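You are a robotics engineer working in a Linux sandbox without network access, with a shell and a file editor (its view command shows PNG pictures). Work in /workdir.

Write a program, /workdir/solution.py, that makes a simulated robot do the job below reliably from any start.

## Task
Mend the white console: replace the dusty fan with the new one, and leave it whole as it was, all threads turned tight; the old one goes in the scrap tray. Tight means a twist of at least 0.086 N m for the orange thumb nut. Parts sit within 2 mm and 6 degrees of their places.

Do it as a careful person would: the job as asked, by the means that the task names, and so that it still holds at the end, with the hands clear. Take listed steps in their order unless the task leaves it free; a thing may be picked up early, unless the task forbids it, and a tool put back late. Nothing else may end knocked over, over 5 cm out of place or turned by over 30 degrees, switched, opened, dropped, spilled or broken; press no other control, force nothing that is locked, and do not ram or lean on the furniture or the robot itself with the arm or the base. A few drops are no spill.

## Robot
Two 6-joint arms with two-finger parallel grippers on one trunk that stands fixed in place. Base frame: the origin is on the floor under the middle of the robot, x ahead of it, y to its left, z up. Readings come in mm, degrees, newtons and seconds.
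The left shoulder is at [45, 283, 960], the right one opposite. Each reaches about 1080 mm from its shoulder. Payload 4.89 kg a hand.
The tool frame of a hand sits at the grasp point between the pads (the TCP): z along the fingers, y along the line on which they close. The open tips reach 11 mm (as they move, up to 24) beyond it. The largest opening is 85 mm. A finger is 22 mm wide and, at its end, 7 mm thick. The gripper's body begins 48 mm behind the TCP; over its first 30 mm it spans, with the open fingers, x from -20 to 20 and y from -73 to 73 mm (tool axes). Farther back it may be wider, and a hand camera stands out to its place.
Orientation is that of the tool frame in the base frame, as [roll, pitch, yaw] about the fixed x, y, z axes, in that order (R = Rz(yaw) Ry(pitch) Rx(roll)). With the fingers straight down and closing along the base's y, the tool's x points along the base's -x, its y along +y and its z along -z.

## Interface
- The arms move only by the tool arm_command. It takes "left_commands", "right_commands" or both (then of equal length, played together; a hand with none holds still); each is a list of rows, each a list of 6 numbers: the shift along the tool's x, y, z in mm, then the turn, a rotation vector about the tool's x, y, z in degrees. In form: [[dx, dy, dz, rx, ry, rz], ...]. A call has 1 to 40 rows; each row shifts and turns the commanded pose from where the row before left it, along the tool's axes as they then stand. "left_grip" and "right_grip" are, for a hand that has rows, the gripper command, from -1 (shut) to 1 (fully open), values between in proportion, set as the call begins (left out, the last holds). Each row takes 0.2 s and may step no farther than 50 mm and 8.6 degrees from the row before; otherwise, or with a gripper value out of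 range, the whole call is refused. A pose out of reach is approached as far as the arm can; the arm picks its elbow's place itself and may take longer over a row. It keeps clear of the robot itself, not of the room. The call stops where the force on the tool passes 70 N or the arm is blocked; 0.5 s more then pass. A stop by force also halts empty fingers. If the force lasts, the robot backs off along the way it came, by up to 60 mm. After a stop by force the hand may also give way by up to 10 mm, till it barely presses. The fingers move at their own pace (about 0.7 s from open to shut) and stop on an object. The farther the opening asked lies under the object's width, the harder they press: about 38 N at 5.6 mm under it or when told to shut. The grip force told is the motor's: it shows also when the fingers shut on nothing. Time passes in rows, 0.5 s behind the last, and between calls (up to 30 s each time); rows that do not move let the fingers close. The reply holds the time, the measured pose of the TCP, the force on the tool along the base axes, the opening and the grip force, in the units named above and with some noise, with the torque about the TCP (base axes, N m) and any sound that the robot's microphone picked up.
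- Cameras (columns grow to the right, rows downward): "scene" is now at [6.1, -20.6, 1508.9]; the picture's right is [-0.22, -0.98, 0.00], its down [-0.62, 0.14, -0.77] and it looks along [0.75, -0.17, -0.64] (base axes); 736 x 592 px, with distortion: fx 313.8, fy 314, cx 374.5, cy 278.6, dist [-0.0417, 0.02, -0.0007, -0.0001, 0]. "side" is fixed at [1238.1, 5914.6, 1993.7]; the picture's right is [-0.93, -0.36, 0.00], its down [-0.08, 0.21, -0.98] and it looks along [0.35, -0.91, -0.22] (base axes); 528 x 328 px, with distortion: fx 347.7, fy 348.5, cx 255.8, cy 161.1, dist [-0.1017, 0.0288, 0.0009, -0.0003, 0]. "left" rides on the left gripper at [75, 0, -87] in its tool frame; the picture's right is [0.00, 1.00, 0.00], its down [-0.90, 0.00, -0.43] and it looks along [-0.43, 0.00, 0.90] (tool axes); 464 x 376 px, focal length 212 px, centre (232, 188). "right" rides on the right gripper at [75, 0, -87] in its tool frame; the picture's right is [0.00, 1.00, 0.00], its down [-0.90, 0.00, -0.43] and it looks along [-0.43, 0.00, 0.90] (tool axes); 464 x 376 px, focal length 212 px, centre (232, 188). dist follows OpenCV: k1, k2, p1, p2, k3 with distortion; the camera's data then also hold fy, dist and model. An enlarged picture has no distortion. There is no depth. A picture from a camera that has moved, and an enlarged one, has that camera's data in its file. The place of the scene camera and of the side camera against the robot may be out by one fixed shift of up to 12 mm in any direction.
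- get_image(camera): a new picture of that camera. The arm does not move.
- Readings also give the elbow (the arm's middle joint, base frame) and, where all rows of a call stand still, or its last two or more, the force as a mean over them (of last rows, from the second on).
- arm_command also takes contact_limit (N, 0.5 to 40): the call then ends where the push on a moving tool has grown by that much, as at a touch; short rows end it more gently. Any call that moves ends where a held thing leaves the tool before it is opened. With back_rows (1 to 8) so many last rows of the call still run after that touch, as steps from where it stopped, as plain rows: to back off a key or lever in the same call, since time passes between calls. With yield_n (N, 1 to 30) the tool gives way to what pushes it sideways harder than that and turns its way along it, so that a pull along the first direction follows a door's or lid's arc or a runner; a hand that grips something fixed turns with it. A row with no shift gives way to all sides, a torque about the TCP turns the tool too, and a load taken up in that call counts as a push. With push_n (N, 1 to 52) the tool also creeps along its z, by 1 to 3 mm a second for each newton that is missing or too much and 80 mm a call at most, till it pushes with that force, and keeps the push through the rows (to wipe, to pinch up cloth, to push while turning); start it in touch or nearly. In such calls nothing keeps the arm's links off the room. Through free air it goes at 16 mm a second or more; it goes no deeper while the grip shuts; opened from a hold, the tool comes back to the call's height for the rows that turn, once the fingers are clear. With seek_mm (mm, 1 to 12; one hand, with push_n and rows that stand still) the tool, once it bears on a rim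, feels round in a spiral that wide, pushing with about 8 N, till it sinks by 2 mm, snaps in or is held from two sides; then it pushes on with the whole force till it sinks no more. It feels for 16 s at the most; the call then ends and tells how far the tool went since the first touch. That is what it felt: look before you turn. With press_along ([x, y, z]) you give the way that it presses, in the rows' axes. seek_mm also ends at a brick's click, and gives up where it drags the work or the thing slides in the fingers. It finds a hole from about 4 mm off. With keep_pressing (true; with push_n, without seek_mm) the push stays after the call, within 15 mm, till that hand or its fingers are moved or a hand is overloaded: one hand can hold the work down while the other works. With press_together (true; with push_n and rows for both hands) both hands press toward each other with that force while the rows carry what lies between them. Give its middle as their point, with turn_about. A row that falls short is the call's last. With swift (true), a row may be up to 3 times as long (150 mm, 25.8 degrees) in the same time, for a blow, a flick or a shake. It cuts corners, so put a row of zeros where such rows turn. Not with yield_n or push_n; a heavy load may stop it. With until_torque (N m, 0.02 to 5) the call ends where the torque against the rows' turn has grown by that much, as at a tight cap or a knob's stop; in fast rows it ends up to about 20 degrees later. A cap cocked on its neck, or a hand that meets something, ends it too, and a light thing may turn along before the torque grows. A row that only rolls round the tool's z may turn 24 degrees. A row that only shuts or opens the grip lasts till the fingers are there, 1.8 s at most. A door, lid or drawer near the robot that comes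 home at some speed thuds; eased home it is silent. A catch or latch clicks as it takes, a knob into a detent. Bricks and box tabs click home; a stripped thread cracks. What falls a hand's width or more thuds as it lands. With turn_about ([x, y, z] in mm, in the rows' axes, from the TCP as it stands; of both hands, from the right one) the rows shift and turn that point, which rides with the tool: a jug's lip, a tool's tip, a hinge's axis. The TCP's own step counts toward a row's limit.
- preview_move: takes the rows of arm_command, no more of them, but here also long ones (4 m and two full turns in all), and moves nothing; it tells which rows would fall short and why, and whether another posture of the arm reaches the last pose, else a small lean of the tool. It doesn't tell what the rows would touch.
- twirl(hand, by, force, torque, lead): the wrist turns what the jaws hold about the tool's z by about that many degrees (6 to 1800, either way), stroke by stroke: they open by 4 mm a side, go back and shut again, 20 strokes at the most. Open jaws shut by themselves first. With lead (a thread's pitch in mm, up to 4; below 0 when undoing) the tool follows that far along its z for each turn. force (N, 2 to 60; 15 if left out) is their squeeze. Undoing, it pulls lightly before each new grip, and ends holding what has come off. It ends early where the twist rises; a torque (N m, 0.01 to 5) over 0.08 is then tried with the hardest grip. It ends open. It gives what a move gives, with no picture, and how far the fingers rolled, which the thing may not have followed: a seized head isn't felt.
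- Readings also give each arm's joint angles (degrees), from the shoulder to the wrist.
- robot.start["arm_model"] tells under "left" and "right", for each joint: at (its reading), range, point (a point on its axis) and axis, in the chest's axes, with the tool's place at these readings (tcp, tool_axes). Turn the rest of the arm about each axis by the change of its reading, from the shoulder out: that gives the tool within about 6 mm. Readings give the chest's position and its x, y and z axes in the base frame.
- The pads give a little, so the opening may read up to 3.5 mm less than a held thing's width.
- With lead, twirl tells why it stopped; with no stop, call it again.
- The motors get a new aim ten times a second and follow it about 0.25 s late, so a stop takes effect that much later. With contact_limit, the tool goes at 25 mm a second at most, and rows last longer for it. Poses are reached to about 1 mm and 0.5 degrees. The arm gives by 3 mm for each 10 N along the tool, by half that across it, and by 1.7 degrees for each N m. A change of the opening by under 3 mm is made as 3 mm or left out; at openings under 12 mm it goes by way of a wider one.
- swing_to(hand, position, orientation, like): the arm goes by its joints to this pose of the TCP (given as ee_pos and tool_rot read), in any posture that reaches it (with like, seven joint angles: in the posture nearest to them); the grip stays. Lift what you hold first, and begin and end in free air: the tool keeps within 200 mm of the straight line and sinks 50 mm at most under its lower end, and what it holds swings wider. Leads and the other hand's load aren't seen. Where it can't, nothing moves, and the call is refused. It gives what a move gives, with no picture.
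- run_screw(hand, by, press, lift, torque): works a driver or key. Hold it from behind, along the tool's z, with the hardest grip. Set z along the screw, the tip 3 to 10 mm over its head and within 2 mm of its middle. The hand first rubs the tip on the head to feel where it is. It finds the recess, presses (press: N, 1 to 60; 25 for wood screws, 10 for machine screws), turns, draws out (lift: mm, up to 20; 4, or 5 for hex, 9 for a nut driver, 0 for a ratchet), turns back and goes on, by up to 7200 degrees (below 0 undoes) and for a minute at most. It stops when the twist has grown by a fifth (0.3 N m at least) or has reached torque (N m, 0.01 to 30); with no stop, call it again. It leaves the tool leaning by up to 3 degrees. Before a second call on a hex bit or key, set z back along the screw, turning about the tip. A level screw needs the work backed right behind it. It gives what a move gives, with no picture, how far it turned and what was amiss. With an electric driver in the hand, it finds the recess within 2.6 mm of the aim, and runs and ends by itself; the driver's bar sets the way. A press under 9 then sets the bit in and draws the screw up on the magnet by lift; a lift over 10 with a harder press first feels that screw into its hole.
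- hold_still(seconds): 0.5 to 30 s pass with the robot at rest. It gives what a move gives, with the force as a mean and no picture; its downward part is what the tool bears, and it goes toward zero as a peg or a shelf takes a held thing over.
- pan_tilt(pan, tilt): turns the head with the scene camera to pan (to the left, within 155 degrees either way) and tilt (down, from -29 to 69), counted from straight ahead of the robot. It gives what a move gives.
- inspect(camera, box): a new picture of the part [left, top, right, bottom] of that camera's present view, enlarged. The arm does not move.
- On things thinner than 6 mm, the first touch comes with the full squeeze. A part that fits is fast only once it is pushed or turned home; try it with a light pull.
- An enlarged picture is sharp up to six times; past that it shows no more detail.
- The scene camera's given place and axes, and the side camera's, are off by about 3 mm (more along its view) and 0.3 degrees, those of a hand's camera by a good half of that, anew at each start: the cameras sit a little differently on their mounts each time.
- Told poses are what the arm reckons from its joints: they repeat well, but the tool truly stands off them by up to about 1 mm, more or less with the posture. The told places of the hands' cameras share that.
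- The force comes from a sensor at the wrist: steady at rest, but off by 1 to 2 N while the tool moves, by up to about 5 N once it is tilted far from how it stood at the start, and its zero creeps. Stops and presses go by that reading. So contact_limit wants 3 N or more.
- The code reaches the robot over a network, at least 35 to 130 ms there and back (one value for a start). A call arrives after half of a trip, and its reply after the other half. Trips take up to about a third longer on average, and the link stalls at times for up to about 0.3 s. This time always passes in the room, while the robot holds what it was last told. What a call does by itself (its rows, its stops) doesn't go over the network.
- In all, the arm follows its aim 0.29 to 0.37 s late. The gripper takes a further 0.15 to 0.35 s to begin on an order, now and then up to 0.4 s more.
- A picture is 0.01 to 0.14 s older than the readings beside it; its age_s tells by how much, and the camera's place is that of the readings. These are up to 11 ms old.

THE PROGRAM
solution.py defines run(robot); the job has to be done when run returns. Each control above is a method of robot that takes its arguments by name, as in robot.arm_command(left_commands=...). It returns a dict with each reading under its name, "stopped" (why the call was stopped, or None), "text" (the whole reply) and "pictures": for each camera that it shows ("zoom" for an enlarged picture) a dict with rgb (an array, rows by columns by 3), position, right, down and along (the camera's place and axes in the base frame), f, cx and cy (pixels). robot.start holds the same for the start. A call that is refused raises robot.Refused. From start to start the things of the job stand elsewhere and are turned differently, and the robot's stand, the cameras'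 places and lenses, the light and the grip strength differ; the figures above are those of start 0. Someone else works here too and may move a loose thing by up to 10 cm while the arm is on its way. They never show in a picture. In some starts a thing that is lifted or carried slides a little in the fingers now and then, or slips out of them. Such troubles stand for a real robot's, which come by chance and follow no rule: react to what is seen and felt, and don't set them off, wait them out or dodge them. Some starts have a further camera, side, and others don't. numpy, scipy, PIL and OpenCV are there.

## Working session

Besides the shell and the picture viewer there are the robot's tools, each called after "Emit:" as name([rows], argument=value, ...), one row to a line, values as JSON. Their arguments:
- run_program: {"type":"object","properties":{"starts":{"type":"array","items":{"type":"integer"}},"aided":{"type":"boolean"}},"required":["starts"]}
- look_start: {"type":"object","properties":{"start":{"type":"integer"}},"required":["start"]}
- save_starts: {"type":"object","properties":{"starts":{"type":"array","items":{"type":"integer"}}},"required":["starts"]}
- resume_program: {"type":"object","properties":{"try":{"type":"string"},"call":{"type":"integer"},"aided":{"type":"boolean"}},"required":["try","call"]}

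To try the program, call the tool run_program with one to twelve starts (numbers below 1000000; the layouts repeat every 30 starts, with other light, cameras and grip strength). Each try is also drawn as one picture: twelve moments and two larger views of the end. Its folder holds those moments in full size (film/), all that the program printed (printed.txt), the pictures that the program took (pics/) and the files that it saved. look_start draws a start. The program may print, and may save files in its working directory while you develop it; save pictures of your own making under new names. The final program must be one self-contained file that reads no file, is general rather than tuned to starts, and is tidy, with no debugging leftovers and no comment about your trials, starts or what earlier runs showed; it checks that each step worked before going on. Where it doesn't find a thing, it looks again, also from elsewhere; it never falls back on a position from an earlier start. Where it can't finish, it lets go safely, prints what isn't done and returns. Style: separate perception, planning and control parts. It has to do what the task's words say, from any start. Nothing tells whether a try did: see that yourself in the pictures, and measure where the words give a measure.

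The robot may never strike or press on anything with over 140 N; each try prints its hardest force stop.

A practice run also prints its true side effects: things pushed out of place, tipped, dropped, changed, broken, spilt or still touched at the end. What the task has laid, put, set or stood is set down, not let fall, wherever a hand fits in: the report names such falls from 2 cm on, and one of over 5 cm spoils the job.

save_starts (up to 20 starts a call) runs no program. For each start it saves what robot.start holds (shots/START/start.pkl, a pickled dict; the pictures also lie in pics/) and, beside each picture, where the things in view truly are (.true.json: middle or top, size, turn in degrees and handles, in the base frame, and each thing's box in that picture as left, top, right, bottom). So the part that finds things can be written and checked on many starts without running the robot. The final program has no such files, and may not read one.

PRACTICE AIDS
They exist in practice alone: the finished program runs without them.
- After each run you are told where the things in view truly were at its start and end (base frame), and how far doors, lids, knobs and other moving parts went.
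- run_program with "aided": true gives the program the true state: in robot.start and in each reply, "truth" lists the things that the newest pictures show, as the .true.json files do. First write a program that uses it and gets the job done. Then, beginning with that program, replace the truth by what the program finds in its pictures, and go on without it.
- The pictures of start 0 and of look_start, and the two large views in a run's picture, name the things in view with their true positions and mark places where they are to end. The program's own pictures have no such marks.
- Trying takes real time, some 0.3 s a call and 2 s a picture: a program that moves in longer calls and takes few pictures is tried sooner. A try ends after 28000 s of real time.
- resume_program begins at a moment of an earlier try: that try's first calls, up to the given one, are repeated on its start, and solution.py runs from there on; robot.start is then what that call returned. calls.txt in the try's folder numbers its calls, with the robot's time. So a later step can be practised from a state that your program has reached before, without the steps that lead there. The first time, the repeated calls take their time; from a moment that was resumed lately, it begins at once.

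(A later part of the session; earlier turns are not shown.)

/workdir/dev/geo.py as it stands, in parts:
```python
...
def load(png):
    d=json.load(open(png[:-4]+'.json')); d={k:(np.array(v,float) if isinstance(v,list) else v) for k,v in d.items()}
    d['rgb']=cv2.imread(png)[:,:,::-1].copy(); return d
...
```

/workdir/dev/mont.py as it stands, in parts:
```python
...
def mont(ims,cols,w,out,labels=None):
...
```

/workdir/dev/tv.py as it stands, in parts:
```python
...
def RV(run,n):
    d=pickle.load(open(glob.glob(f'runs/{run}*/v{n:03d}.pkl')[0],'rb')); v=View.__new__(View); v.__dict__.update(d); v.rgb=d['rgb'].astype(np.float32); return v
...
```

```bash
cd /workdir && sed -e "s/ right joints allow[^]]*\]//; s/ left joints allow[^]]*\]//" runs/017*/log.txt | grep -v TRUE | awk '/^lay_aside first nut/,/^lay_aside second nut/' | cut -c1-200
```

```text
lay_aside first nut t89 #57
take first nut t89 #57
  #58 t90  n2 {} [-421.04   16.69   48.59] y0.08 t0.76 j93 F [0.3, 0.1, -0.9] Tz 0.01 w 22.8 0.0 
  #59 t94  n9 {'t_grip': 1.0} [-0.46  1.09 49.17] y0.07 t0.28 j63 F [0.1, 0.1, -0.6] Tz 0.01 w 85.2 0.0 
  #60 view 11
    fit v11 CONSOLE [-0.59  0.74  0.11] y0.04 t0.12 vs guess [-0.59  0.74  0.11  0.01 -0.12  0.04] q [1.0] seen 0.96 0.1s
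  #61 view 12 zoom
    fit v12 NUT [-24.79 -25.22 -25.  ] y2.15 t0.00 vs guess [ 0.21 -0.22  0.   -0.   -0.    2.15] q [0.74, 0.32, 0.14] seen 0.77 0.0s
unscrew first nut t94 #61
  #62 t95  n1 {'t_grip': 1.0} [-24.61 -26.12  49.48] y0.04 t0.24 j64 F [0.6, 0.7, -1.4] Tz 0.01 w 85.2 0.1 
  #63 t97  n5 {} [-25.11 -25.91  50.48] y-104.26 t0.06 j168 F [0.2, 0.1, -0.2] Tz -0.01 w 85.2 0.0 
  #64 t98  n1 {'t_grip': -0.36} [-24.24 -25.11  14.18] y-104.06 t0.15 j168 F [0.4, 0.1, -0.1] Tz 0.01 w 26.8 0.1 
  #65 t100  n3 {} [-25.37 -24.69  14.38] y-104.26 t0.14 j168 F [-0.1, -0.2, 0.0] Tz 0.02 w 26.8 0.0 
  #66 t101  n3 {} [-24.45 -25.75  13.98] y-103.96 t0.14 j168 F [0.0, 0.1, -0.3] Tz 0.0 w 26.8 0.0 
  #67 t102  n3 {} [-25.08 -24.83  14.08] y-104.46 t0.14 j169 F [-0.3, 0.6, -0.4] Tz 0.0 w 26.8 0.0 
  #68 t104  n3 {} [-24.66 -25.25  14.18] y-104.06 t0.23 j168 F [0.2, 0.0, -0.6] Tz 0.02 w 26.8 0.0 
  #69 t105  n4 {'_limit': 6} [-24.51 -25.7    1.08] y-104.06 t0.14 j168 F [-0.1, 0.2, 0.0] Tz 0.02 w 26.8 0.1 
  #70 t110  n15 {'t_grip': -1.0} [-25.5  -25.27   1.48] y-127.96 t0.14 j-168 F [-0.1, 0.5, 2.6] Tz -0.01 w 15.1 44.8 
  #71 t111  n4 {} [-25.5  -25.27   1.48] y-128.16 t0.24 j-168 F [0.9, 0.2, -3.3] Tz 0.0 w 15.1 44.7 
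  #72 t115  n15 {'t_grip': -0.44} [-25.08 -25.13   1.58] y-104.36 t0.18 j168 F [0.1, -0.2, -0.1] Tz 0.01 w 24.0 0.1 
  #73 t119  n15 {'t_grip': -1.0} [-25.22 -25.13   2.18] y-128.06 t0.14 j-168 F [1.0, 1.8, 1.7] Tz 0.01 w 16.1 44.7 
  #74 t121  n4 {} [-25.08 -25.13   2.28] y-128.16 t0.23 j-168 F [1.3, -0.3, -5.9] Tz 0.03 w 16.1 44.6 
  #75 t126  n15 {'t_grip': -0.44} [-24.65 -25.27   3.18] y-104.46 t0.18 j169 F [-0.1, -0.3, -0.4] Tz 0.0 w 24.8 0.1 
  #76 t130  n15 {'t_grip': -1.0} [-25.29 -25.06   3.68] y-128.06 t0.18 j-168 F [-0.6, -0.3, 2.9] Tz 0.0 w 15.1 45.3 
  #77 t131  n4 {} [-25.22 -25.13   3.68] y-128.16 t0.16 j-168 F [0.9, 0.2, -3.4] Tz 0.03 w 14.8 44.8 
  #78 t136  n15 {'t_grip': -0.44} [-24.65 -26.12   1.48] y-104.16 t0.18 j168 F [0.5, -0.1, -0.4] Tz 0.02 w 24.0 0.0 
  #79 t140  n15 {'t_grip': -1.0} [-25.64 -25.69   2.28] y-127.86 t0.27 j-168 F [-3.1, 3.1, 1.2] Tz 0.03 w 16.1 45.2 
  #80 t142  n4 {} [-25.57 -25.62   2.28] y-127.86 t0.36 j-168 F [-1.4, 3.2, -4.5] Tz 0.03 w 16.1 44.4 
  #81 t146  n15 {'t_grip': -0.44} [-24.16 -25.06   4.68] y-104.46 t0.15 j168 F [0.2, 0.2, -0.4] Tz 0.03 w 24.8 0.0 
  #82 t151  n15 {'t_grip': -1.0} [-25.22 -25.69   5.08] y-127.96 t0.41 j-168 F [-2.3, 3.3, 1.7] Tz 0.02 w 14.8 45.1 
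  #83 t152  n4 {} [-25.22 -25.69   5.08] y-127.96 t0.49 j-168 F [-1.0, 3.9, -3.9] Tz 0.02 w 14.8 44.8 
  #84 t157  n15 {'t_grip': -0.44} [-24.44 -26.05   3.78] y-104.16 t0.15 j168 F [0.0, 0.1, -0.7] Tz 0.01 w 24.0 0.0 
  #85 t161  n15 {'t_grip': -1.0} [-25.43 -25.62   4.68] y-127.86 t0.33 j-168 F [-3.3, 3.4, 1.9] Tz 0.02 w 16.1 45.1 
  #86 t163  n4 {} [-25.36 -25.55   4.68] y-127.86 t0.41 j-168 F [-1.2, 4.3, -3.9] Tz 0.02 w 16.1 45.2 
  #87 t167  n15 {'t_grip': -0.44} [-23.88 -25.48   4.78] y-104.16 t0.05 j168 F [0.8, -0.2, -0.6] Tz 0.02 w 23.6 0.0 
  #88 t172  n15 {'t_grip': -1.0} [-25.01 -25.48   5.28] y-128.06 t0.25 j-168 F [0.3, 0.3, -0.3] Tz 0.02 w 14.8 44.9 
  #89 t173  n4 {} [-24.73 -25.48   7.28] y-128.26 t0.25 j-168 F [0.0, 0.0, -0.6] Tz 0.01 w 14.8 44.3 
  #90 t174  n3 {'_limit': 12} [-24.87 -25.6   16.88] y-128.26 t0.25 j-168 F [0.5, 0.2, -0.8] Tz 0.02 w 14.8 44.6 
  #91 t176  n1 {} [-25.18 -25.84  50.38] y-128.26 t0.05 j-168 F [0.3, -0.2, -0.5] Tz 0.02 w 14.8 45.0 
set_down  t176 #91
  #92 t178  n10 {} [-24.54 -25.77  50.48] y0.34 t0.20 j64 F [1.4, -0.2, -0.8] Tz 0.01 w 14.8 45.0 
  #93 t180  n7 {} [-227.78  -11.56  -12.87] y-0.16 t0.16 j79 F [0.0, 0.1, 0.0] Tz 0.03 w 14.8 45.0 
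  #94 t183  n9 {'_limit': 4.0} [-227.12  -11.25  -42.07] y-0.16 t0.09 j79 F [0.0, 0.0, 0.2] Tz 0.02 w 14.8 45.1 stopped in row 9 touch
  #95 t184  n1 {'t_grip': -0.36} [-227.27  -11.25  -42.17] y-0.16 t0.16 j79 F [-0.2, 0.0, -0.2] Tz 0.03 w 26.8 0.0 
  #96 t185  n1 {} [-227.29  -11.64  -12.17] y-0.16 t0.16 j79 F [0.3, 0.0, -0.5] Tz 0.0 w 26.8 0.2 
lay_aside second nut t185 #96
```

```bash
cd /workdir && cut -c1-260 runs/009*/printed.txt; echo; cut -c1-900 runs/010*/printed.txt; cut -c1-260 runs/008*/printed.txt
```

```text
-149.9 None
down t 242.1 [675.5, -109.8, 822.6] e [0.  0.2 6.2] [179.9, -0.5, -14.4] F [0.3, -0.6, 0.2] T [0.09, 0.05, 0.0] w 16.0 37.9 stopped in row 9 (right hand): []
   TRUE orange thumb nut0 [675.0, -110.0, 802.0] -15.0 0 [797.0, 807.0] {}
press t 243.5 [675.5, -109.8, 822.6] e [0. 0. 0.] [179.9, -0.5, -14.4] F [-0.3, -0.6, 2.3] T [0.04, 0.01, 0.01] w 16.0 38.0  []
back t 244.4 [675.5, -109.9, 822.4] e [0. 0. 0.] [179.9, -0.5, 0.6] F [0.5, -0.9, 2.3] T [0.11, 0.11, -0.04] w 15.6 37.4  []
-165.0
fwd t 248.9 [675.7, -110.0, 821.7] e [0. 0. 0.] [179.7, -0.2, 30.9] F [-0.4, -1.6, 0.6] T [0.11, 0.05, 0.02] w 15.3 38.3  []
164.7
   TRUE orange thumb nut0 [675.0, -110.0, 801.0] 12.0 0 [796.0, 806.0] {}
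open t 250.5 [675.7, -110.1, 821.7] e [0. 0. 0.] [179.7, -0.2, 30.9] F [0.3, -0.7, 0.1] T [0.08, 0.05, 0.01] w 24.1 0.1  []
back t 254.0 [675.9, -110.0, 822.0] e [0. 0. 0.] [179.8, -0.5, 0.4] F [0.9, -0.7, -0.6] T [0.08, 0.12, 0.01] w 24.1 0.1  []
close t 255.5 [676.0, -110.0, 822.0] e [0. 0. 0.] [179.8, -0.5, 0.5] F [1.1, -0.8, -0.4] T [0.12, 0.16, -0.01] w 15.6 17.2  []
fwd t 260.3 [676.0, -109.8, 821.2] e [0. 0. 0.] [179.7, -0.1, 30.6] F [1.2, -1.0, -0.3] T [0.12, 0.06, 0.0] w 15.0 17.2  []
165.0
open t 261.6 [676.0, -109.9, 821.2] e [0. 0. 0.] [179.7, -0.2, 30.6] F [0.5, -0.6, -0.2] T [0.07, 0.06, 0.0] w 24.5 0.1  []
back t 265.2 [675.7, -109.9, 821.6] e [0. 0. 0.] [179.9, -0.6, 0.3] F [0.0, -0.7, -0.1] T [0.08, 0.0, 0.0] w 24.5 0.0  []
close t 266.5 [675.8, -110.1, 821.6] e [0. 0. 0.] [179.8, -0.6, 0.5] F [0.6, -1.0, -0.3] T [0.13, 0.07, 0.0] w 16.0 16.9  []
fwd t 271.9 [675.8, -109.8, 821.2] e [0. 0. 0.] [179.8, -0.4, 30.2] F [0.7, -0.1, 0.1] T [0.02, 0.13, 0.0] w 15.6 18.1  []
165.4
open t 274.4 [675.1, -109.5, 821.4] e [0. 0. 0.] [179.8, -0.3, 30.7] F [0.5, -0.8, 0.0] T [0.11, 0.08, 0.02] w 24.1 0.0  []
back t 278.0 [675.6, -109.7, 821.4] e [0. 0. 0.] [179.7, -0.6, 0.4] F [0.2, -0.6, -0.3] T [0.07, 0.04, 0.01] w 24.1 0.0  []
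close t 279.3 [675.6, -109.8, 821.5] e [0. 0. 0.] [179.7, -0.6, 0.3] F [0.5, -0.5, -0.4] T [0.07, 0.08, 0.02] w 16.0 17.5  []
   TRUE orange thumb nut0 [675.0, -110.0, 800.0] 86.0 0 [795.0, 805.0] {}
twirl t 352.7 [675.6, -109.8, 819.2] e [ 0.   0.  -2.3] [-179.8, 1.2, 110.9] F [0.5, -0.4, -0.7] T [0.03, 0.07, 0.01] w 24.8 0.1 the twist at the wrist rose to ['fingers rolled: 1156.0', 'strokes: 8', 'stopped: the twist at the wrist rose to the torque asked f
   TRUE orange thumb nut0 [675.0, -110.0, 798.0] -47.0 0 [793.0, 803.0] {}

grip t 357.1 [675.4, -109.6, 819.1] e [0. 0. 0.] [-179.2, -0.6, -123.5] F [0.5, 0.5, -0.2] T [0.26, 0.2, 0.06] w 15.6 37.4  []
[(-46, 0.07), (-52, -0.04), (-58, 0.01), (-64, 0.01), (-70, 0.0), (-76, 0.0), (-82, 0.0), (-88, 0.0), (-94, 0.0), (-100, -0.02)]
   TRUE orange thumb nut0 [675.0, -110.0, 798.0] 3.0 0 [793.0, 803.0] {}
[(-94, 0.0), (-88, -0.01), (-82, 0.0), (-76, 0.01), (-70, 0.04), (-64, 0.02), (-58, 0.04), (-52, 0.06), (-46, 0.07), (-40, 0.07), (-34, 0.09), (-28, 0.12), (-22, 0.12), (-16, 0.22), (-10, 0.2), (-5, 0.2), (2, 0.16), (8, 0.11), (13, 0.06), (20, 0.04), (26, -0.03), (32, 0.0), (37, 0.21), (43, 0.15), (50, 0.15), (55, 0.12), (62, 0.13), (68, 0.02), (74, -0.1), (80, 0.05)]
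   TRUE orange thumb nut0 [675.0, -110.0, 798.0] -88.0 0 [793.0, 803.0] {}
   TRUE white console [710.0, -110.0, 784.0] -45.0 0 [750.0, 818.0] {}
   TRUE console work board [732.0, -88.0, 749.0] -45.0 0 [740.0, 759.0] {}
twirl t 235.9 [675.5, -109.8, 828.2] e [ 0.4 -0.2  6.7] [179.9, -0.5, -14.4] F [0.6, -0.6, -1.0] T [0.06, 0.08, 0.0] w 16.0 37.9 it has come off its thread and ['fingers rolled: -540.0', 'strokes: 4', 'stopped: it has come off its thread and is still held']
   TRUE orange thumb nut0 [675.0, -110.0, 808.0] -15.0 1 [802.0, 813.0] {}
lift t 238.3 [675.5, -110.1, 842.3] e [ 0.  -0.3 -0.9] [179.9, -0.5, -14.4] F [0.4, -0.5, -0.5] T [0.05, 0.05, 0.01] w 16.0 38.1  []
   TRUE orange thumb nut0 [675.0, -110.0, 822.0] -15.0 1 [817.0, 827.0] {}
   TRUE orange thumb nut1 [746.0, -110.0, 798.0] -45.0 0 [793.0, 803.0] {}
```

```bash
cd /workdir && sed -e "s/ right joints allow[^]]*\]//; s/ left joints allow[^]]*\]//" runs/017*/log.txt | awk '/^put_back new fan/,/^put_back second nut/' | cut -c1-200 | grep -v "view [0-9]" | head -120
```

```text
put_back new fan t326 #169
take new fan t326 #169
find new fan t326 #169
  #170 t327  n2 {} [-218.38   95.52   50.62] y-0.19 t0.15 j80 F [0.2, 0.8, -0.8] Tz 0.0 w 65.5 0.0 
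  #171 t329  n5 {'t_grip': 1.0} [-284.56  -86.53   50.14] y32.81 t0.27 j50 F [0.2, 0.9, -0.6] Tz 0.02 w 85.2 0.1 
    fit v20 FAN [-283.57  -86.51  -67.88] y33.27 t0.17 vs guess [ 0.92 -0.12  0.27 -0.76 -1.18  0.37] q [0.97, 0.36, 0.21] seen 0.78 0.1s
close_on new fan t329 #172
  #173 t331  n2 {'t_grip': 0.67} [-283.74  -86.1   -28.96] y33.31 t0.47 j49 F [0.3, 0.9, -1.1] Tz 0.01 w 71.2 0.0 
  #174 t333  n5 {'_limit': 6} [-283.6   -85.56  -45.16] y33.31 t0.47 j49 F [-0.2, 0.0, -0.1] Tz 0.01 w 71.2 0.1 
  #175 t335  n1 {'t_grip': -1.0} [-283.6   -85.56  -44.86] y33.31 t0.47 j49 F [0.4, -0.5, -0.2] Tz 0.02 w 60.0 44.0 
    held [-0.31  0.   -0.22  0.04 -0.3  -0.04]
  #176 t336  n2 {'_limit': 12} [-283.67  -85.76  -40.56] y33.31 t0.37 j49 F [0.8, 0.3, -1.0] Tz 0.0 w 60.0 44.3 
      TRUE new fan [-283.32  -86.44  -63.66] y32.91 t0.09 tilt 0 {}
  #177 t337  n2 {} [-283.5   -86.61   49.44] y33.31 t0.47 j49 F [0.8, 0.5, -1.3] Tz 0.02 w 60.0 44.6 
      TRUE new fan [-284.    -87.     26.34] y32.91 t0.09 tilt 0 {}
lower_into_seat new fan t337 #177
  #178 t339  n7 {} [ 0.75  0.79 51.91] y0.01 t0.24 j63 F [0.4, 0.7, -1.0] Tz 0.0 w 60.0 43.9 
      TRUE new fan [ 0.39  0.26 29.11] y-0.09 t0.09 tilt 0 {}
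      TRUE new fan [ 0.39  0.26 28.11] y-0.09 t0.09 tilt 0 {}
measure_held  t339 #179
    fit v22 FAN [ 0.38  0.31 29.07] y0.18 t0.17 vs guess [-0.05  0.13  0.51  0.01 -0.01  0.13] q [0.76] seen 0.75 0.0s
    held [-0.37  0.13  0.29  0.04 -0.31  0.09]
    fit v21 CONSOLE [ 0.25 -0.33 -0.08] y0.01 t0.05 vs guess [ 0.25 -0.33 -0.08 -0.    0.05  0.01] q [0.97] seen 0.84 0.1s
  #181 t340  n1 {} [-0.09  0.06  7.49] y0.10 t0.20 j63 F [0.8, 1.0, -0.9] Tz 0.02 w 60.0 44.2 
      TRUE new fan [ -0.57  -0.19 -15.81] y-0.10 t0.10 tilt 0 {}
  #182 t342  n3 {} [ 0.75 -0.65  7.19] y-0.40 t0.20 j64 F [0.4, 0.5, -1.5] Tz 0.01 w 60.0 43.7 
      TRUE new fan [  0.13  -0.9  -15.81] y-0.10 t0.10 tilt 0 {}
  #183 t343  n3 {} [ 0.83 -0.58  6.89] y-0.00 t0.27 j63 F [0.4, 0.8, -0.9] Tz 0.02 w 60.0 44.4 
      TRUE new fan [  0.13  -0.9  -15.81] y-0.10 t0.10 tilt 0 {}
  #184 t344  n3 {} [-0.16  0.27  6.99] y-0.30 t0.20 j64 F [0.7, 0.4, -1.0] Tz 0.0 w 60.0 43.6 
  #185 t346  n3 {} [ 0.97 -0.02  6.69] y0.30 t0.20 j63 F [0.9, 0.6, -1.8] Tz -0.01 w 60.0 44.2 
      TRUE new fan [  0.84  -0.19 -15.81] y-0.10 t0.10 tilt 0 {}
  #186 t347  n8 {'_limit': 4.0} [ 0.48 -0.1  -3.91] y0.20 t0.20 j63 F [0.8, 0.8, -1.3] Tz 0.01 w 60.0 44.3 stopped in row 5 touch
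      TRUE new fan [  0.85  -0.21 -26.81] y-0.10 t0.10 tilt 0 {}
  #187 t348  n1 {} [ 1.67 -0.3   7.59] y-0.30 t0.60 j63 F [0.5, 0.7, -1.4] Tz 0.01 w 60.0 43.7 
      TRUE new fan [  1.55  -0.9  -14.8 ] y-0.10 t0.10 tilt 0 {}
  #188 t349  n3 {} [0.68 0.13 7.99] y0.10 t0.50 j63 F [0.6, 0.6, -1.2] Tz -0.01 w 60.0 44.1 
      TRUE new fan [  0.84  -0.19 -14.81] y-0.10 t0.10 tilt 0 {}
  #189 t351  n3 {} [ 1.32 -0.23  7.69] y-0.20 t0.50 j63 F [0.2, 0.7, -1.4] Tz -0.01 w 60.0 44.5 
      TRUE new fan [  0.84  -0.19 -15.81] y-0.10 t0.10 tilt 0 {}
  #190 t352  n8 {'_limit': 4.0} [ 0.83 -0.16  3.89] y-0.20 t0.50 j63 F [0.5, 1.0, -1.7] Tz 0.02 w 60.0 44.7 stopped in row 3 touch
      TRUE new fan [  0.84  -0.2  -18.81] y-0.10 t0.10 tilt 0 {}
  #191 t353  n1 {} [1.75 0.76 7.39] y-0.20 t0.50 j63 F [0.7, 0.5, -1.1] Tz 0.0 w 60.0 44.6 
      TRUE new fan [  1.55   0.51 -15.81] y-0.10 t0.10 tilt 0 {}
  #192 t354  n3 {} [0.33 0.34 8.29] y-0.10 t0.26 j63 F [0.6, 0.4, -1.7] Tz 0.01 w 60.0 43.9 
      TRUE new fan [  0.13   0.52 -14.81] y-0.10 t0.10 tilt 0 {}
  #193 t355  n3 {} [0.33 0.77 8.09] y-0.20 t0.26 j63 F [0.8, 0.6, -0.9] Tz -0.01 w 60.0 44.0 
  #194 t357  n3 {} [1.18 0.34 8.19] y0.20 t0.16 j63 F [0.4, 0.8, -1.0] Tz 0.02 w 60.0 44.3 
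  #195 t358  n3 {} [0.76 0.06 7.79] y-0.30 t0.20 j63 F [0.7, 0.8, -0.8] Tz 0.01 w 60.0 44.3 
  #196 t360  n8 {'_limit': 4.0} [  0.63   0.44 -19.01] y-0.30 t0.20 j64 F [0.9, 1.0, 0.5] Tz 0.01 w 60.0 44.1 stopped in row 8 touch
      TRUE new fan [  0.15   0.47 -41.81] y-0.10 t0.10 tilt 0 {}
  #197 t362  n3 {'_limit': 8} [  0.56   0.51 -19.01] y-0.30 t0.26 j63 F [0.5, 0.9, -0.1] Tz 0.01 w 60.0 44.5 stopped in row 3 touch
  #198 t363  n1 {'t_grip': 0.6} [  0.56   0.51 -18.91] y-0.30 t0.20 j64 F [0.2, 0.8, -0.3] Tz 0.0 w 68.8 0.2 
      TRUE new fan [  0.15   0.47 -41.81] y-0.10 t0.10 tilt 0 {}
  #199 t365  n2 {'t_grip': 1.0} [ 0.16  0.12 49.49] y0.20 t0.16 j63 F [0.7, 0.9, -0.6] Tz 0.01 w 85.2 0.0 
    fit v23 CONSOLE [-0.16  0.28  0.1 ] y-0.01 t0.08 vs guess [-0.16  0.28  0.1  -0.   -0.08 -0.01] q [1.0] seen 0.96 0.1s
    fit v24 FAN [  0.46   0.14 -41.76] y-0.23 t0.02 vs guess [ 0.46  0.14  0.24  0.   -0.02 -0.23] q [0.91, 0.4, 0.23] seen 0.78 0.1s
put_back guard t365 #201
take guard t365 #201
find guard t365 #201
  #202 t367  n5 {'t_grip': 1.0} [-176.57  -75.47   50.76] y-0.19 t0.29 j74 F [0.4, 0.7, -0.7] Tz 0.02 w 85.2 0.0 
    fit v25 GUARD [-177.06  -74.9   -68.15] y-0.10 t0.38 vs guess [-0.33  0.07 -0.44  0.05 -0.43  0.02] q [0.82, 0.36, 0.32] seen 1.00 0.1s
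close_on guard t367 #203
  #204 t369  n2 {'t_grip': -0.32} [-177.48  -74.74  -29.14] y-0.29 t0.55 j74 F [1.0, -0.1, -1.0] Tz 0.0 w 29.2 0.1 
  #205 t370  n3 {'_limit': 6} [-177.35  -75.04  -40.14] y-0.29 t0.56 j74 F [1.0, 0.4, -0.2] Tz 0.0 w 29.2 0.1 
  #206 t372  n1 {'t_grip': -1.0} [-177.35  -75.04  -40.14] y-0.29 t0.56 j74 F [1.1, 0.7, -0.1] Tz 0.0 w 17.6 44.9 
    held [ 0.02  0.   -0.31  0.05  0.17  0.19]
  #207 t373  n2 {'_limit': 12} [-177.35  -75.04  -37.24] y-0.29 t0.56 j74 F [0.6, 0.6, -0.8] Tz -0.01 w 17.6 45.3 
      TRUE fan guard [-177.37  -75.22  -64.64] y-0.09 t0.10 tilt 0 {}
  #208 t374  n2 {} [-176.57  -74.48   50.66] y-0.29 t0.56 j74 F [0.6, 0.1, -1.6] Tz 0.02 w 17.6 44.8 
      TRUE fan guard [-176.59  -74.38   23.36] y-0.09 t0.10 tilt 0 {}
lower_into_seat guard t374 #208
  #209 t375  n4 {} [-22.38  -9.18  49.62] y-0.19 t0.10 j65 F [0.7, 0.1, -0.9] Tz 0.02 w 0.0 32.3 stopped in row 4 the held thing left the tool
      TRUE fan guard [-100.91  -48.37    0.25] y3.91 t0.10 tilt 0 {}
!! lower_into_seat Mishap the guard slipped out of the fingers
!! put_back Mishap the guard slipped out of the fingers
put_back guard t375 #209
take guard t375 #209
find guard t375 #209
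  #210 t377  n1 {'t_grip': 1.0} [-22.88  -9.25  50.02] y-0.19 t0.10 j65 F [-0.1, 0.8, -0.2] Tz 0.01 w 85.2 0.1 
    fit v26 GUARD [-28.84 -11.63  50.15] y-1.12 t1.16 vs guess [-6.45 -2.47  0.52 -0.8  -0.8  -1.03] q [0.31, 0.3, 0.29] seen 1.00 0.1s
    fit v26 GUARD [-38.58   3.61 -62.22] y9.64 t13.84 vs guess [ -16.12   12.94 -111.84    9.63  -10.09   10.51] q [0.35, 0.32, 0.32, 0.31] seen 0.53 0.7s
  #212 t379  n3 {'t_grip': 1.0} [-21.87  -9.29 160.02] y-0.19 t0.05 j65 F [0.7, 0.7, -0.8] Tz 0.0 w 85.2 0.0 
    fit v27 GUARD [-100.91  -47.68    1.67] y3.50 t2.72 vs guess [-42.46 -38.54  69.51   2.64   0.88   3.48] q [0.68, 0.42, 0.4, 0.38] seen 1.00 0.8s
  #214 t381  n3 {'t_grip': 1.0} [-101.08  -48.22   50.75] y3.61 t0.19 j65 F [0.8, 0.4, -0.3] Tz 0.03 w 85.2 0.1 
    fit v28 GUARD [-101.05  -47.57    0.41] y3.51 t0.36 vs guess [-0.12  0.06 -1.27 -2.63 -1.21  0.04] q [0.7, 0.4, 0.32] seen 1.00 0.1s
close_on guard t381 #215
  #216 t383  n1 {'t_grip': -0.32} [-101.93  -47.67   39.55] y3.61 t0.15 j65 F [-0.1, -0.1, -0.2] Tz 0.01 w 29.2 0.0 
  #217 t384  n3 {'_limit': 6} [-100.53  -47.55   28.05] y3.61 t0.15 j65 F [0.6, 0.6, -0.5] Tz 0.04 w 29.2 0.1 
  #218 t386  n1 {'t_grip': -1.0} [-100.53  -47.55   28.25] y3.61 t0.15 j65 F [0.6, 0.8, -0.1] Tz 0.04 w 17.6 45.1 
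      TRUE fan guard [-101.61  -47.67    0.25] y3.91 t0.10 tilt 0 {}
    held [-0.59  0.   -0.14 -0.06 -0.21 -0.1 ]
  #219 t387  n2 {'_limit': 12} [-100.52  -47.4    32.75] y3.61 t0.19 j65 F [0.1, 0.9, -1.7] Tz 0.0 w 17.6 44.9 
      TRUE fan guard [-101.61  -47.66    4.25] y3.91 t0.10 tilt 0 {}
  #220 t388  n1 {} [-101.01  -47.31   48.95] y3.61 t0.15 j65 F [0.8, 0.5, -1.8] Tz -0.03 w 17.6 44.5 
      TRUE fan guard [-101.6   -47.63   21.25] y3.91 t0.10 tilt 0 {}
lower_into_seat guard t388 #220
  #221 t389  n3 {} [ 1.18 -0.37 50.09] y0.31 t0.45 j63 F [0.2, 0.5, -1.1] Tz 0.03 w 17.6 44.4 
      TRUE fan guard [-0.4  -0.42 22.09] y-0.09 t0.10 tilt 1 {}
      TRUE fan guard [-0.4  -0.42 22.09] y-0.09 t0.10 tilt 1 {}
measure_held  t389 #222
    fit v30 GUARD [-0.72  0.01 22.57] y0.57 t0.46 vs guess [-0.59  0.33  0.1   0.08  0.17  0.31] q [0.6] seen 0.58 0.0s
    held [-1.18  0.33 -0.05  0.01 -0.04  0.21]
    fit v29 CONSOLE [-0.47  0.35  0.04] y0.01 t0.00 vs guess [-0.47  0.35  0.04  0.    0.    0.01] q [0.99] seen 0.65 0.1s
  #224 t391  n1 {} [ 1.26  0.14 13.45] y-0.20 t0.25 j64 F [1.1, 0.6, -1.1] Tz 0.02 w 17.6 45.2 
      TRUE fan guard [  0.74  -0.12 -14.95] y-0.10 t0.10 tilt 0 {}
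  #225 t392  n3 {} [ 1.12  0.28 13.35] y-0.40 t0.25 j64 F [0.8, 0.3, -0.8] Tz 0.02 w 17.6 44.4 
  #226 t393  n3 {} [ 0.62 -0.64 13.65] y-0.20 t0.35 j64 F [0.3, 0.5, -0.6] Tz 0.0 w 17.6 44.5 
  #227 t394  n3 {} [ 1.05 -0.36 13.35] y-0.20 t0.37 j64 F [0.1, 0.8, -1.2] Tz -0.01 w 17.6 45.3 
  #228 t396  n4 {'_limit': 4.0} [ 1.39 -0.73  1.05] y-0.20 t0.35 j64 F [0.8, 0.7, -0.1] Tz 0.0 w 17.6 44.7 stopped in row 4 touch
      TRUE fan guard [  1.44  -0.84 -26.95] y-0.10 t0.10 tilt 0 {}
  #229 t397  n3 {'_limit': 8} [ 1.32 -0.66  1.05] y-0.20 t0.35 j64 F [0.6, 0.6, 0.6] Tz 0.0 w 17.6 44.7 stopped in row 3 touch
  #230 t399  n1 {'t_grip': -0.39} [ 1.32 -0.66  1.05] y-0.20 t0.35 j64 F [0.9, 0.6, -0.6] Tz 0.0 w 26.4 0.1 
  #231 t400  n2 {'t_grip': 1.0} [ 0.73  0.34 49.95] y-0.20 t0.18 j64 F [0.4, 0.9, -1.2] Tz 0.01 w 85.2 0.0 
    fit v31 CONSOLE [ 0.23 -0.38  0.02] y0.00 t0.01 vs guess [ 0.23 -0.38  0.02  0.   -0.01  0.  ] q [1.0] seen 0.96 0.1s
    fit v32 GUARD [  0.57  -0.42 -27.24] y-0.22 t0.52 vs guess [ 0.57 -0.42 -0.24 -0.02 -0.52 -0.22] q [0.78, 0.37, 0.33] seen 1.00 0.1s
put_back second nut t400 #233
```

```bash
cd /workdir && sed -e "s/ right joints allow[^]]*\]//; s/ left joints allow[^]]*\]//" runs/017*/log.txt | awk '/^find_console/,/^lay_aside first nut/' | cut -c1-220 | grep -v "view [0-9]" | head -130; cat runs/017*/printed.txt | tail -20
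```

```text
find_console  t0 #0
  #1 t1  n0 {} [ 602.8 -173.9 1043.4] y-0.00 t0.10 j11 F [0.3, -0.1, -0.1] Tz 0.0 w 85.2 0.1 
      TRUE new fan [520. 100. 750.] y-12.00 t0.00 tilt 0 {}
      TRUE fan hatch [781. -39. 812.] y-45.00 t0.00 tilt 0 {}
      TRUE white console [781. -39. 750.] y-45.00 t0.00 tilt 0 {}
      TRUE scrap tray [697. 180. 750.] y-45.00 t0.00 tilt 0 {}
  #2 t4  n0 {} [ 602.8 -174.1 1043.5] y-0.00 t0.10 j11 F [-0.3, 0.1, 0.0] Tz 0.01 w 85.2 0.0 
  #3 t8  n6 {'t_grip': 1.0} [-78.98  -0.64 159.8 ] y0.10 t0.10 j69 F [-0.6, 0.2, -0.3] Tz -0.01 w 85.2 0.0 
measure_console  t8 #4
  #5 t13  n3 {'t_grip': 1.0} [-1.07  0.63 75.3 ] y0.10 t0.10 j63 F [0.2, 0.3, -0.8] Tz 0.01 w 85.2 0.0 
  #6 t16  n3 {'t_grip': -0.67} [-94.76  -0.    49.9 ] y0.00 t0.10 j70 F [-0.1, 0.5, -0.7] Tz 0.02 w 13.9 0.0 
  #7 t18  n13 {'_limit': 4.0} [-94.9  -0.   24.5] y0.00 t0.10 j70 F [-0.4, -0.6, 1.4] Tz 0.02 w 13.9 0.1 stopped in row 9 touch
  #8 t19  n1 {} [-94.41   0.07  61.6 ] y0.00 t0.14 j70 F [0.4, 0.2, -0.8] Tz 0.01 w 13.9 0.0 
  #9 t21  n8 {} [-94.41   0.07  62.4 ] y179.90 t0.28 j-110 F [0.5, 0.5, -0.2] Tz 0.0 w 13.9 0.0 
  #10 t23  n2 {'t_grip': 1.0} [-0.72 -0.29 61.5 ] y179.90 t0.32 j-116 F [-0.2, 0.9, 0.0] Tz 0.0 w 85.2 0.0 
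    fit v2 CLOSED_CONSOLE [-1.14  0.36  1.11] y0.05 t0.05 vs guess [-1.14  0.36  5.11 -0.01 -0.05  0.05] q [1.0, 1.0, 0.88, 0.87] seen 0.95 0.6s
  #12 t26  n8 {} [-0.58  0.28 61.7 ] y0.00 t0.14 j63 F [0.5, 0.7, -0.3] Tz 0.0 w 85.2 0.1 
  #13 t27  n1 {'t_grip': 1.0} [-0.58 -0.   61.9 ] y0.10 t0.22 j63 F [0.6, 0.3, -1.0] Tz 0.0 w 85.2 0.1 
    fit v3 CLOSED_CONSOLE [-0.61 -0.06  1.32] y0.06 t0.23 vs guess [-0.61 -0.06  5.32  0.21  0.1   0.06] q [1.0, 1.0, 1.0, 1.0] seen 0.95 0.5s
   console [781.39 -38.56 818.1 ] y-44.94 t0.07 cam [ 0.47 -0.96  0.99 -0.07 -0.09 -0.05] bal [1.15 1.1  1.04]
survey  t27 #14
  #15 t29  n3 {} [  1.52  -0.26 159.8 ] y0.04 t0.22 j63 F [0.6, 0.4, -0.6] Tz 0.01 w 85.2 0.0 
  #16 t30  n3 {'t_grip': 1.0} [-130.07    0.37  160.76] y-0.06 t0.30 j72 F [-0.4, 0.4, -0.4] Tz 0.0 w 85.2 0.1 
    fit v4 FAN [-284.02  -87.12  -68.33] y32.93 t1.54 vs guess [-116.79  -87.45   -0.56    0.41    1.48   32.92] q [0.91, 0.9, 0.5, 0.48] seen 0.51 1.0s
    fit v4 TRAY [-215.41   94.2   -66.13] y-0.01 t0.61 vs guess [-48.18  93.86   1.88   0.68  -0.06  -0.01] q [1.0, 1.0, 0.53] seen 1.00 0.3s
  #18 t34  n6 {'t_grip': 1.0} [-389.77  -49.14  160.83] y-0.06 t0.30 j91 F [0.1, -0.2, -0.8] Tz 0.0 w 85.2 0.0 
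    [('hatch', '[-424. -120.  -78.] y0.00 t0.00'), ('dust filter', '[-420.   16.  -78.] y0.00 t0.00'), ('guard', '[-176.  -76.  -68.] y0.00 t0.00'), ('first nut', '[-228.  -12.  -68.] y0.00 t0.00'), ('second nut', '[-312
lay_aside hatch t34 #19
take hatch t34 #19
  #20 t37  n9 {'t_grip': 1.0} [-0.09  0.32 50.2 ] y0.04 t0.14 j63 F [-0.5, 0.2, 0.4] Tz -0.01 w 85.2 0.1 
    fit v6 CONSOLE [ 0.74 -0.51 -0.11] y-0.04 t0.07 vs guess [ 0.74 -0.51 -0.11 -0.    0.07 -0.04] q [0.9] seen 0.96 0.1s
    fit v6 HATCH [ 0.1  -0.   -6.44] y0.00 t0.04 vs guess [ 0.1  -0.   -0.44  0.    0.04  0.  ] q [0.99, 0.26, 0.23] seen 0.91 0.1s
close_on hatch t37 #21
  #22 t38  n1 {'t_grip': -0.41} [-0.17 -0.17 41.51] y0.08 t0.17 j63 F [0.0, 0.3, -0.2] Tz 0.01 w 25.6 0.2 
  #23 t40  n3 {} [-0.1   0.32 41.71] y0.08 t0.08 j63 F [0.5, 0.5, 0.1] Tz -0.01 w 25.6 0.0 
  #24 t41  n3 {} [-0.38 -0.24 41.51] y-0.22 t0.16 j64 F [-0.6, 0.1, -0.2] Tz 0.03 w 25.6 0.0 
  #25 t42  n3 {} [ 0.18  0.18 41.51] y-0.22 t0.16 j64 F [0.1, 0.5, 0.0] Tz 0.01 w 25.6 0.1 
  #26 t44  n5 {'_limit': 6} [ 0.34  0.16 25.61] y-0.22 t0.14 j64 F [0.0, 0.5, -0.1] Tz 0.03 w 25.6 0.1 
  #27 t45  n1 {'t_grip': -1.0} [ 0.34  0.44 25.71] y0.28 t0.14 j63 F [1.2, 0.8, 0.2] Tz 0.02 w 13.9 44.6 
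    held [-0.32  0.   -0.31 -0.03  0.14 -0.28]
  #28 t47  n3 {'_limit': 12} [ 0.83 -0.18 32.91] y0.28 t0.14 j63 F [0.2, 0.3, -1.1] Tz 0.03 w 13.9 45.3  heard: pop
      TRUE fan hatch [-0.   -0.79  1.01] y-0.02 t0.08 tilt 0 {}
  #29 t48  n1 {} [ 1.1  -0.16 50.31] y0.28 t0.14 j63 F [0.6, -0.1, -1.2] Tz 0.0 w 13.9 44.4 
      TRUE fan hatch [-0.01 -0.77 19.01] y-0.02 t0.08 tilt 0 {}
set_down  t48 #29
  #30 t49  n12 {} [-192.03  -53.34   50.24] y0.28 t0.34 j75 F [0.5, 0.1, -0.9] Tz 0.02 w 0.0 31.9 stopped in row 5 the held thing left the tool
      TRUE fan hatch [-91.93 -26.21  -0.02] y0.98 t0.08 tilt 0 {}
!! set_down Mishap the hatch slipped out of the fingers
!! lay_aside Mishap the hatch slipped out of the fingers
lay_aside hatch t49 #30
take hatch t49 #30
find hatch t49 #30
  #31 t51  n1 {'t_grip': 1.0} [-192.46  -53.34   50.14] y-0.12 t0.14 j76 F [-0.1, 0.0, 0.0] Tz 0.02 w 85.2 0.1 
      TRUE dust filter [ -0.69  -0.1  -17.99] y-0.02 t0.08 tilt 0 {}
    fit v7 HATCH [-180.51  -60.92   48.32] y-0.08 t4.52 vs guess [11.52 -7.58 -1.94  4.07  2.15 -0.15] q [0.21, 0.14, 0.12] seen 0.74 0.1s
    fit v7 HATCH [-181.59  -54.06   50.08] y-0.26 t3.12 vs guess [10.45 -0.72 -0.17  2.89  1.36 -0.3 ] q [0.2, 0.14, 0.13, 0.12] seen 0.73 0.8s
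  #33 t53  n3 {'t_grip': 1.0} [-192.25  -53.07  160.44] y-0.12 t0.17 j76 F [-0.2, 0.1, -0.2] Tz 0.01 w 85.2 0.0 
    fit v8 HATCH [-92.29 -26.03  -0.24] y0.76 t0.32 vs guess [136.16  27.03  67.79   0.29   0.27   0.76] q [1.0, 0.9, 0.87, 0.36] seen 0.91 1.9s
  #35 t57  n4 {'t_grip': 1.0} [-91.82 -25.59  49.88] y0.88 t0.05 j68 F [-0.2, 0.3, 0.3] Tz 0.02 w 85.2 0.1 
    fit v9 HATCH [-91.88 -26.26  -0.61] y0.72 t0.12 vs guess [ 0.41 -0.23 -0.37 -0.24 -0.11 -0.04] q [0.99, 0.93, 0.85] seen 0.91 0.1s
close_on hatch t57 #36
  #37 t58  n1 {'t_grip': -0.41} [-92.32 -26.51  46.28] y0.88 t0.31 j68 F [0.6, 0.7, -0.4] Tz 0.02 w 24.8 0.1 
  #38 t60  n4 {'_limit': 6} [-92.09 -26.18  30.28] y0.88 t0.31 j68 F [-0.2, 0.2, -0.6] Tz 0.01 w 24.8 0.0 
  #39 t61  n1 {'t_grip': -1.0} [-92.17 -26.25  30.48] y0.88 t0.31 j68 F [-0.2, 0.4, 0.8] Tz 0.05 w 13.9 45.1 
      TRUE fan hatch [-92.64 -26.92  -0.02] y0.98 t0.08 tilt 0 {}
    held [ 0.37  0.    0.31  0.25 -0.04 -0.16]
  #40 t62  n2 {'_limit': 12} [-92.38 -26.6   33.98] y0.88 t0.31 j68 F [-0.1, 0.3, -1.5] Tz 0.03 w 13.9 44.7 
      TRUE fan hatch [-92.64 -26.92   2.98] y0.98 t0.08 tilt 0 {}
  #41 t63  n1 {} [-92.18 -26.37  50.68] y0.88 t0.31 j68 F [0.5, -0.2, -1.1] Tz 0.0 w 13.9 45.2 
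      TRUE fan hatch [-92.65 -26.9   19.98] y0.98 t0.08 tilt 0 {}
set_down  t63 #41
  #42 t66  n10 {} [-424.86 -119.04  -17.94] y0.28 t0.17 j94 F [0.1, 0.2, -1.5] Tz 0.02 w 13.9 45.0 
      TRUE fan hatch [-424.98 -118.79  -49.14] y-0.02 t0.08 tilt 0 {}
  #43 t69  n9 {'_limit': 4.0} [-424.98 -118.93  -47.64] y0.28 t0.18 j94 F [0.2, 0.7, 1.3] Tz -0.01 w 13.9 44.5 stopped in row 9 touch
      TRUE fan hatch [-424.96 -118.82  -78.14] y-0.02 t0.08 tilt 0 {}
  #44 t70  n1 {'t_grip': -0.41} [-424.13 -119.64  -47.64] y0.38 t0.18 j94 F [0.6, 0.3, 0.3] Tz 0.01 w 24.8 0.1 
      TRUE fan hatch [-424.25 -119.53  -78.14] y-0.02 t0.08 tilt 0 {}
  #45 t71  n1 {} [-424.72 -119.18  -17.94] y0.38 t0.18 j94 F [0.5, 0.2, -0.9] Tz -0.02 w 24.8 0.0 
lay_aside dust filter t71 #45
take dust filter t71 #45
  #46 t72  n2 {} [-424.83 -119.87   50.26] y0.38 t0.18 j94 F [0.0, 0.2, -0.9] Tz 0.0 w 24.8 0.1 
  #47 t75  n10 {'t_grip': 1.0} [-0.11 -1.08 51.91] y-0.32 t0.17 j64 F [-0.3, 0.5, 0.1] Tz 0.0 w 84.8 0.1 
    fit v10 CONSOLE [ 0.11 -0.06 -0.16] y0.01 t0.12 vs guess [ 0.11 -0.06 -0.16  0.    0.12  0.01] q [0.7] seen 0.96 0.1s
    fit v10 FILTER [ -0.28   0.08 -18.24] y0.01 t0.06 vs guess [-0.28  0.08 -0.24 -0.   -0.06  0.01] q [0.92, 0.43, 0.28] seen 1.00 0.1s
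close_on dust filter t75 #48
  #49 t76  n1 {'t_grip': -0.46} [-0.18  0.14 24.57] y0.08 t0.51 j63 F [0.5, 0.2, 0.1] Tz 0.02 w 23.2 0.1 
  #50 t78  n3 {'_limit': 6} [-0.29 -0.15 13.57] y0.08 t0.48 j63 F [0.0, -0.1, -0.1] Tz 0.04 w 23.2 0.0 
  #51 t79  n1 {'t_grip': -1.0} [-0.29 -0.15 13.67] y0.08 t0.48 j63 F [0.0, 0.0, 0.0] Tz 0.04 w 12.0 45.0 
    held [-0.24  0.   -0.3  -0.13  0.46 -0.08]
  #52 t80  n4 {'_limit': 12} [-0.26  0.36 27.17] y0.08 t0.38 j63 F [0.1, -0.6, -1.7] Tz 0.0 w 12.0 44.5 
      TRUE dust filter [-0.81 -0.03 -3.83] y-0.02 t0.17 tilt 0 {}
  #53 t82  n1 {} [-0.18 -0.18 50.07] y0.08 t0.38 j63 F [0.3, -0.1, -1.5] Tz 0.0 w 12.0 44.6 
      TRUE dust filter [-0.87 -0.   18.17] y-0.02 t0.17 tilt 0 {}
set_down  t82 #53
  #54 t84  n11 {} [-421.28   16.76  -17.21] y0.08 t0.43 j93 F [-0.4, 0.1, -0.7] Tz 0.01 w 12.0 44.6 
      TRUE dust filter [-421.4    16.36  -49.01] y-0.02 t0.17 tilt 0 {}
  #55 t87  n9 {'_limit': 4.0} [-420.7    16.36  -47.51] y0.08 t0.38 j93 F [0.1, -0.4, 1.0] Tz 0.01 w 12.0 44.9 stopped in row 9 touch
      TRUE dust filter [-421.32   16.33  -79.01] y-0.02 t0.17 tilt 0 {}
  #56 t88  n1 {'t_grip': -0.46} [-420.7    16.36  -47.51] y0.08 t0.38 j93 F [0.2, -0.1, 0.0] Tz 0.02 w 22.8 0.0 
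  #57 t89  n1 {} [-421.07   16.97  -17.41] y0.08 t0.76 j93 F [-0.6, 0.5, -0.6] Tz 0.02 w 22.8 0.0 
lay_aside first nut t89 #57
Trying again: the hatch slipped out of the fingers.
Trying again: the guard slipped out of the fingers.
Trying again: the second nut is not to be made out in the fingers.
Trying again: the second nut is not to be made out in the fingers.
Trying again: the second nut is not to be made out in the fingers.
Trying again: the second nut is not to be made out in the fingers.
Trying again: the second nut is not to be made out in the fingers.
Stopped: the second nut is not to be made out in the fingers. Not done: fit the second nut; fit the first nut; fit the dust filter; fit the hatch; check the work.
time 424.9 calls 261 views 43
```

```bash
cd /workdir && python3 - <<'E'
import json,glob
for s in range(30):
    f=sorted(glob.glob(f'shots/{s}/pics/*.true.json'))
    T={}
    for x in f:
        d=json.load(open(x))
        for t in (d if isinstance(d,list) else d.get('things',d.get('truth',[]))): T[t['name']]=t
    c=T.get('white console'); n=T.get('new fan'); 
    print(s, c and c['yaw'], n and (round((n['yaw']-c['yaw']+180)%360-180), n.get('tilt')), end=' | ')
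E
cat /tmp/t8.py | head -60
```

```text
0 -45.0 (-124, 0) | 1 -45.0 (33, 0) | 2 -45.0 (-88, 0) | 3 -45.0 (144, 10) | exec(open('dev/tv.py').read())
from dataclasses import replace
def tune(kind,name,make,p0,cases,span=0.9):
    """fit the parameters of one group of edges, at fixed poses"""
    p=np.array(p0,float)
    for sp in (span,span*.7,span*.5):
        ms=[]
        for v,place in cases:
            sh=make(*p); k=replace(kind,shape=sh); m=match_edges(v,k,place,sp)
            idx=[int(np.argmin(np.abs(sh[:,:3]-x).sum(1))) for x in m[0]]; ms.append((idx,m))
        def mis(s):
            sh=make(*(p+s))
            r=[((v.project(carry(pl,sh[idx,:3]))-m[1])*m[2]).sum(1) for (v,pl),(idx,m) in zip(cases,ms)]
            return np.concatenate(r),np.concatenate([m[3] for _,m in ms])
        p=p+solve(mis,np.zeros(len(p)),np.full(len(p),2.0),5)
    r,w=mis(np.zeros(len(p))); 
    print(name,p0,'->',p,'n',int((w>0).sum()),'/',len(w))
def fitted(run,n,i=0):
    f=[f for f in FITS(run) if f[0]==n][i]; return RV(run,n).behind(),f[5][0][0]
if __name__=='__main__':
    v=RV('017',35).behind(); held=(v,v.tool@v.held@pose((0.18,0.36,0)))
    v,p=fitted('017',33); park=(v,pose((*p[:2,3],v.console[2,3]-68)))
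    cases=[fitted('013',10),fitted('013',12),fitted('017',12),fitted('017',14)]
    for nm,cs in (('seat',cases),('park',[park]),('held',[held])):
        tune(NUT,nm+' top',lambda r,z:circle((0,0),r,z,-1,48),(7.9,10),cs)
        tune(NUT,nm+' hole',lambda r,z:circle((0,0),r,z,1,24),(2.1,10),cs)
        tune(NUT,nm+' bottom',lambda z:near_side(circle((0,0),7.9,z,-1,48)),(0.5,),cs,1.2)
    cs=[fitted('013',14),fitted('017',16),fitted('017',25),fitted('017',28),fitted('017',30),fitted('017',32)]
    for r in (15,21,27):
        tune(GUARD,'ring',lambda r,h,z:np.vstack([circle((0,0),r+s*h,z,0,40) for s in(-1,1)]),(r,0.6,1.2),cs,0.6)
    tune(GUARD,'knob far',lambda r,z:far_side(circle((0,0),r,z,0,40)),(9,10),cs)
    tune(GUARD,'knob near',lambda r,z:near_side(circle((0,0),r,z,0,40)),(9,10),cs)
    tune(GUARD,'spoke',lambda h,z:spun(np.vstack([edge((12,h),(27,h),z,0,2),edge((12,-h),(27,-h),z,0,2)]),45,135,225,315),(1.5,2),cs,0.6)
    tune(GUARD,'hole',lambda r,z:spun(circle((25,25),r,z,0,12),*QUARTERS),(2.5,2),cs)
    tune(GUARD,'tab far',lambda h,z:far_side(spun(box((25,25),(h,h),z,0,1.5,h-3),*QUARTERS)),(6,2),cs)
    tune(GUARD,'tab near',lambda h,z:near_side(spun(box((25,25),(h,h),z,0,1.5,h-3),*QUARTERS)),(6,1),cs,1.2)
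    cs=[fitted('013',16),fitted('017',18),fitted('017',20),fitted('017',22),fitted('017',24)]
    tune(FAN,'hub',lambda r,z:circle((0,0),r,z,0,40),(8.5,13.5),cs)
    tune(FAN,'ring',lambda r,z:circle((0,0),r,z,0,40),(27.3,15),cs)
    tune(FAN,'hole',lambda r,z:spun(circle((25,25),r,z,1,12),*QUARTERS),(2.45,15),cs)
    v=RV('017',22).behind(); print(v.colours(carry(v.tool@v.held,circle((0,0),12,12)[:,:3])).mean(0))
    v=RV('017',35).behind(); print(v.colours(carry(v.tool@v.held,circle((0,0),5,10)[:,:3]))[::4])Traceback (most recent call last):
  File "<stdin>", line 9, in <module>
TypeError: 'NoneType' object is not subscriptable
```

```bash
cd /workdir && python3 - <<'E'
import json,glob
for s in range(30):
    f=sorted(glob.glob(f'shots/{s}/pics/*.true.json'))
    T={}
    for x in f:
        d=json.load(open(x))
        for t in (d if isinstance(d,list) else d.get('things',d.get('truth',[]))): T[t['name']]=t
    c=T.get('white console') or T.get('fan hatch'); n=T.get('new fan'); 
    print(s, c and c['yaw'], n and c and (round((n['yaw']-c['yaw']+180)%360-180), n.get('tilt')), end=' | ')
E
cat > /tmp/a.py <<'E'
exec(open('dev/tv.py').read())
ims=[]
for r,n in (('017',18),('017',20),('017',24),('017',32)):
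    v=RV(r,n); ims.append(np.clip(255*(v.rgb[:,:,::-1]/255)**.7,0,255).astype(np.uint8))
mont(ims,2,900,'dev/t.png',['old in seat','new on mat','new in seat','guard'])
E
python3 /tmp/a.py; ls pics | head -30
```

```text
0 -45.0 (-124, 0) | 1 -45.0 (33, 0) | 2 -45.0 (-88, 0) | 3 -45.0 (144, 10) | 4 -45.0 (127, 0) | 5 -90.0 (-30, 0) | 6 -45.0 (-147, 0) | 7 -45.0 (91, 0) | 8 -45.0 (-116, 0) | 9 -45.0 (67, 0) | 10 -45.0 (61, 14) | 11 -45.0 (32, 0) | 12 -45.0 (60, 0) | 13 -45.0 (93, 0) | 14 -45.0 (23, 0) | 15 -45.0 (172, 0) | 16 -45.0 (-114, 0) | 17 -45.0 (-177, 17) | 18 -90.0 (57, 0) | 19 -45.0 (-74, 0) | 20 -45.0 (169, 0) | 21 -90.0 (52, 0) | 22 -90.0 (87, 0) | 23 -45.0 (157, 0) | 24 -45.0 (62, 0) | 25 -45.0 (-21, 0) | 26 -45.0 (-170, 13) | 27 -45.0 (53, 0) | 28 -45.0 (111, 0) | 29 -45.0 (-175, 0) | 
```

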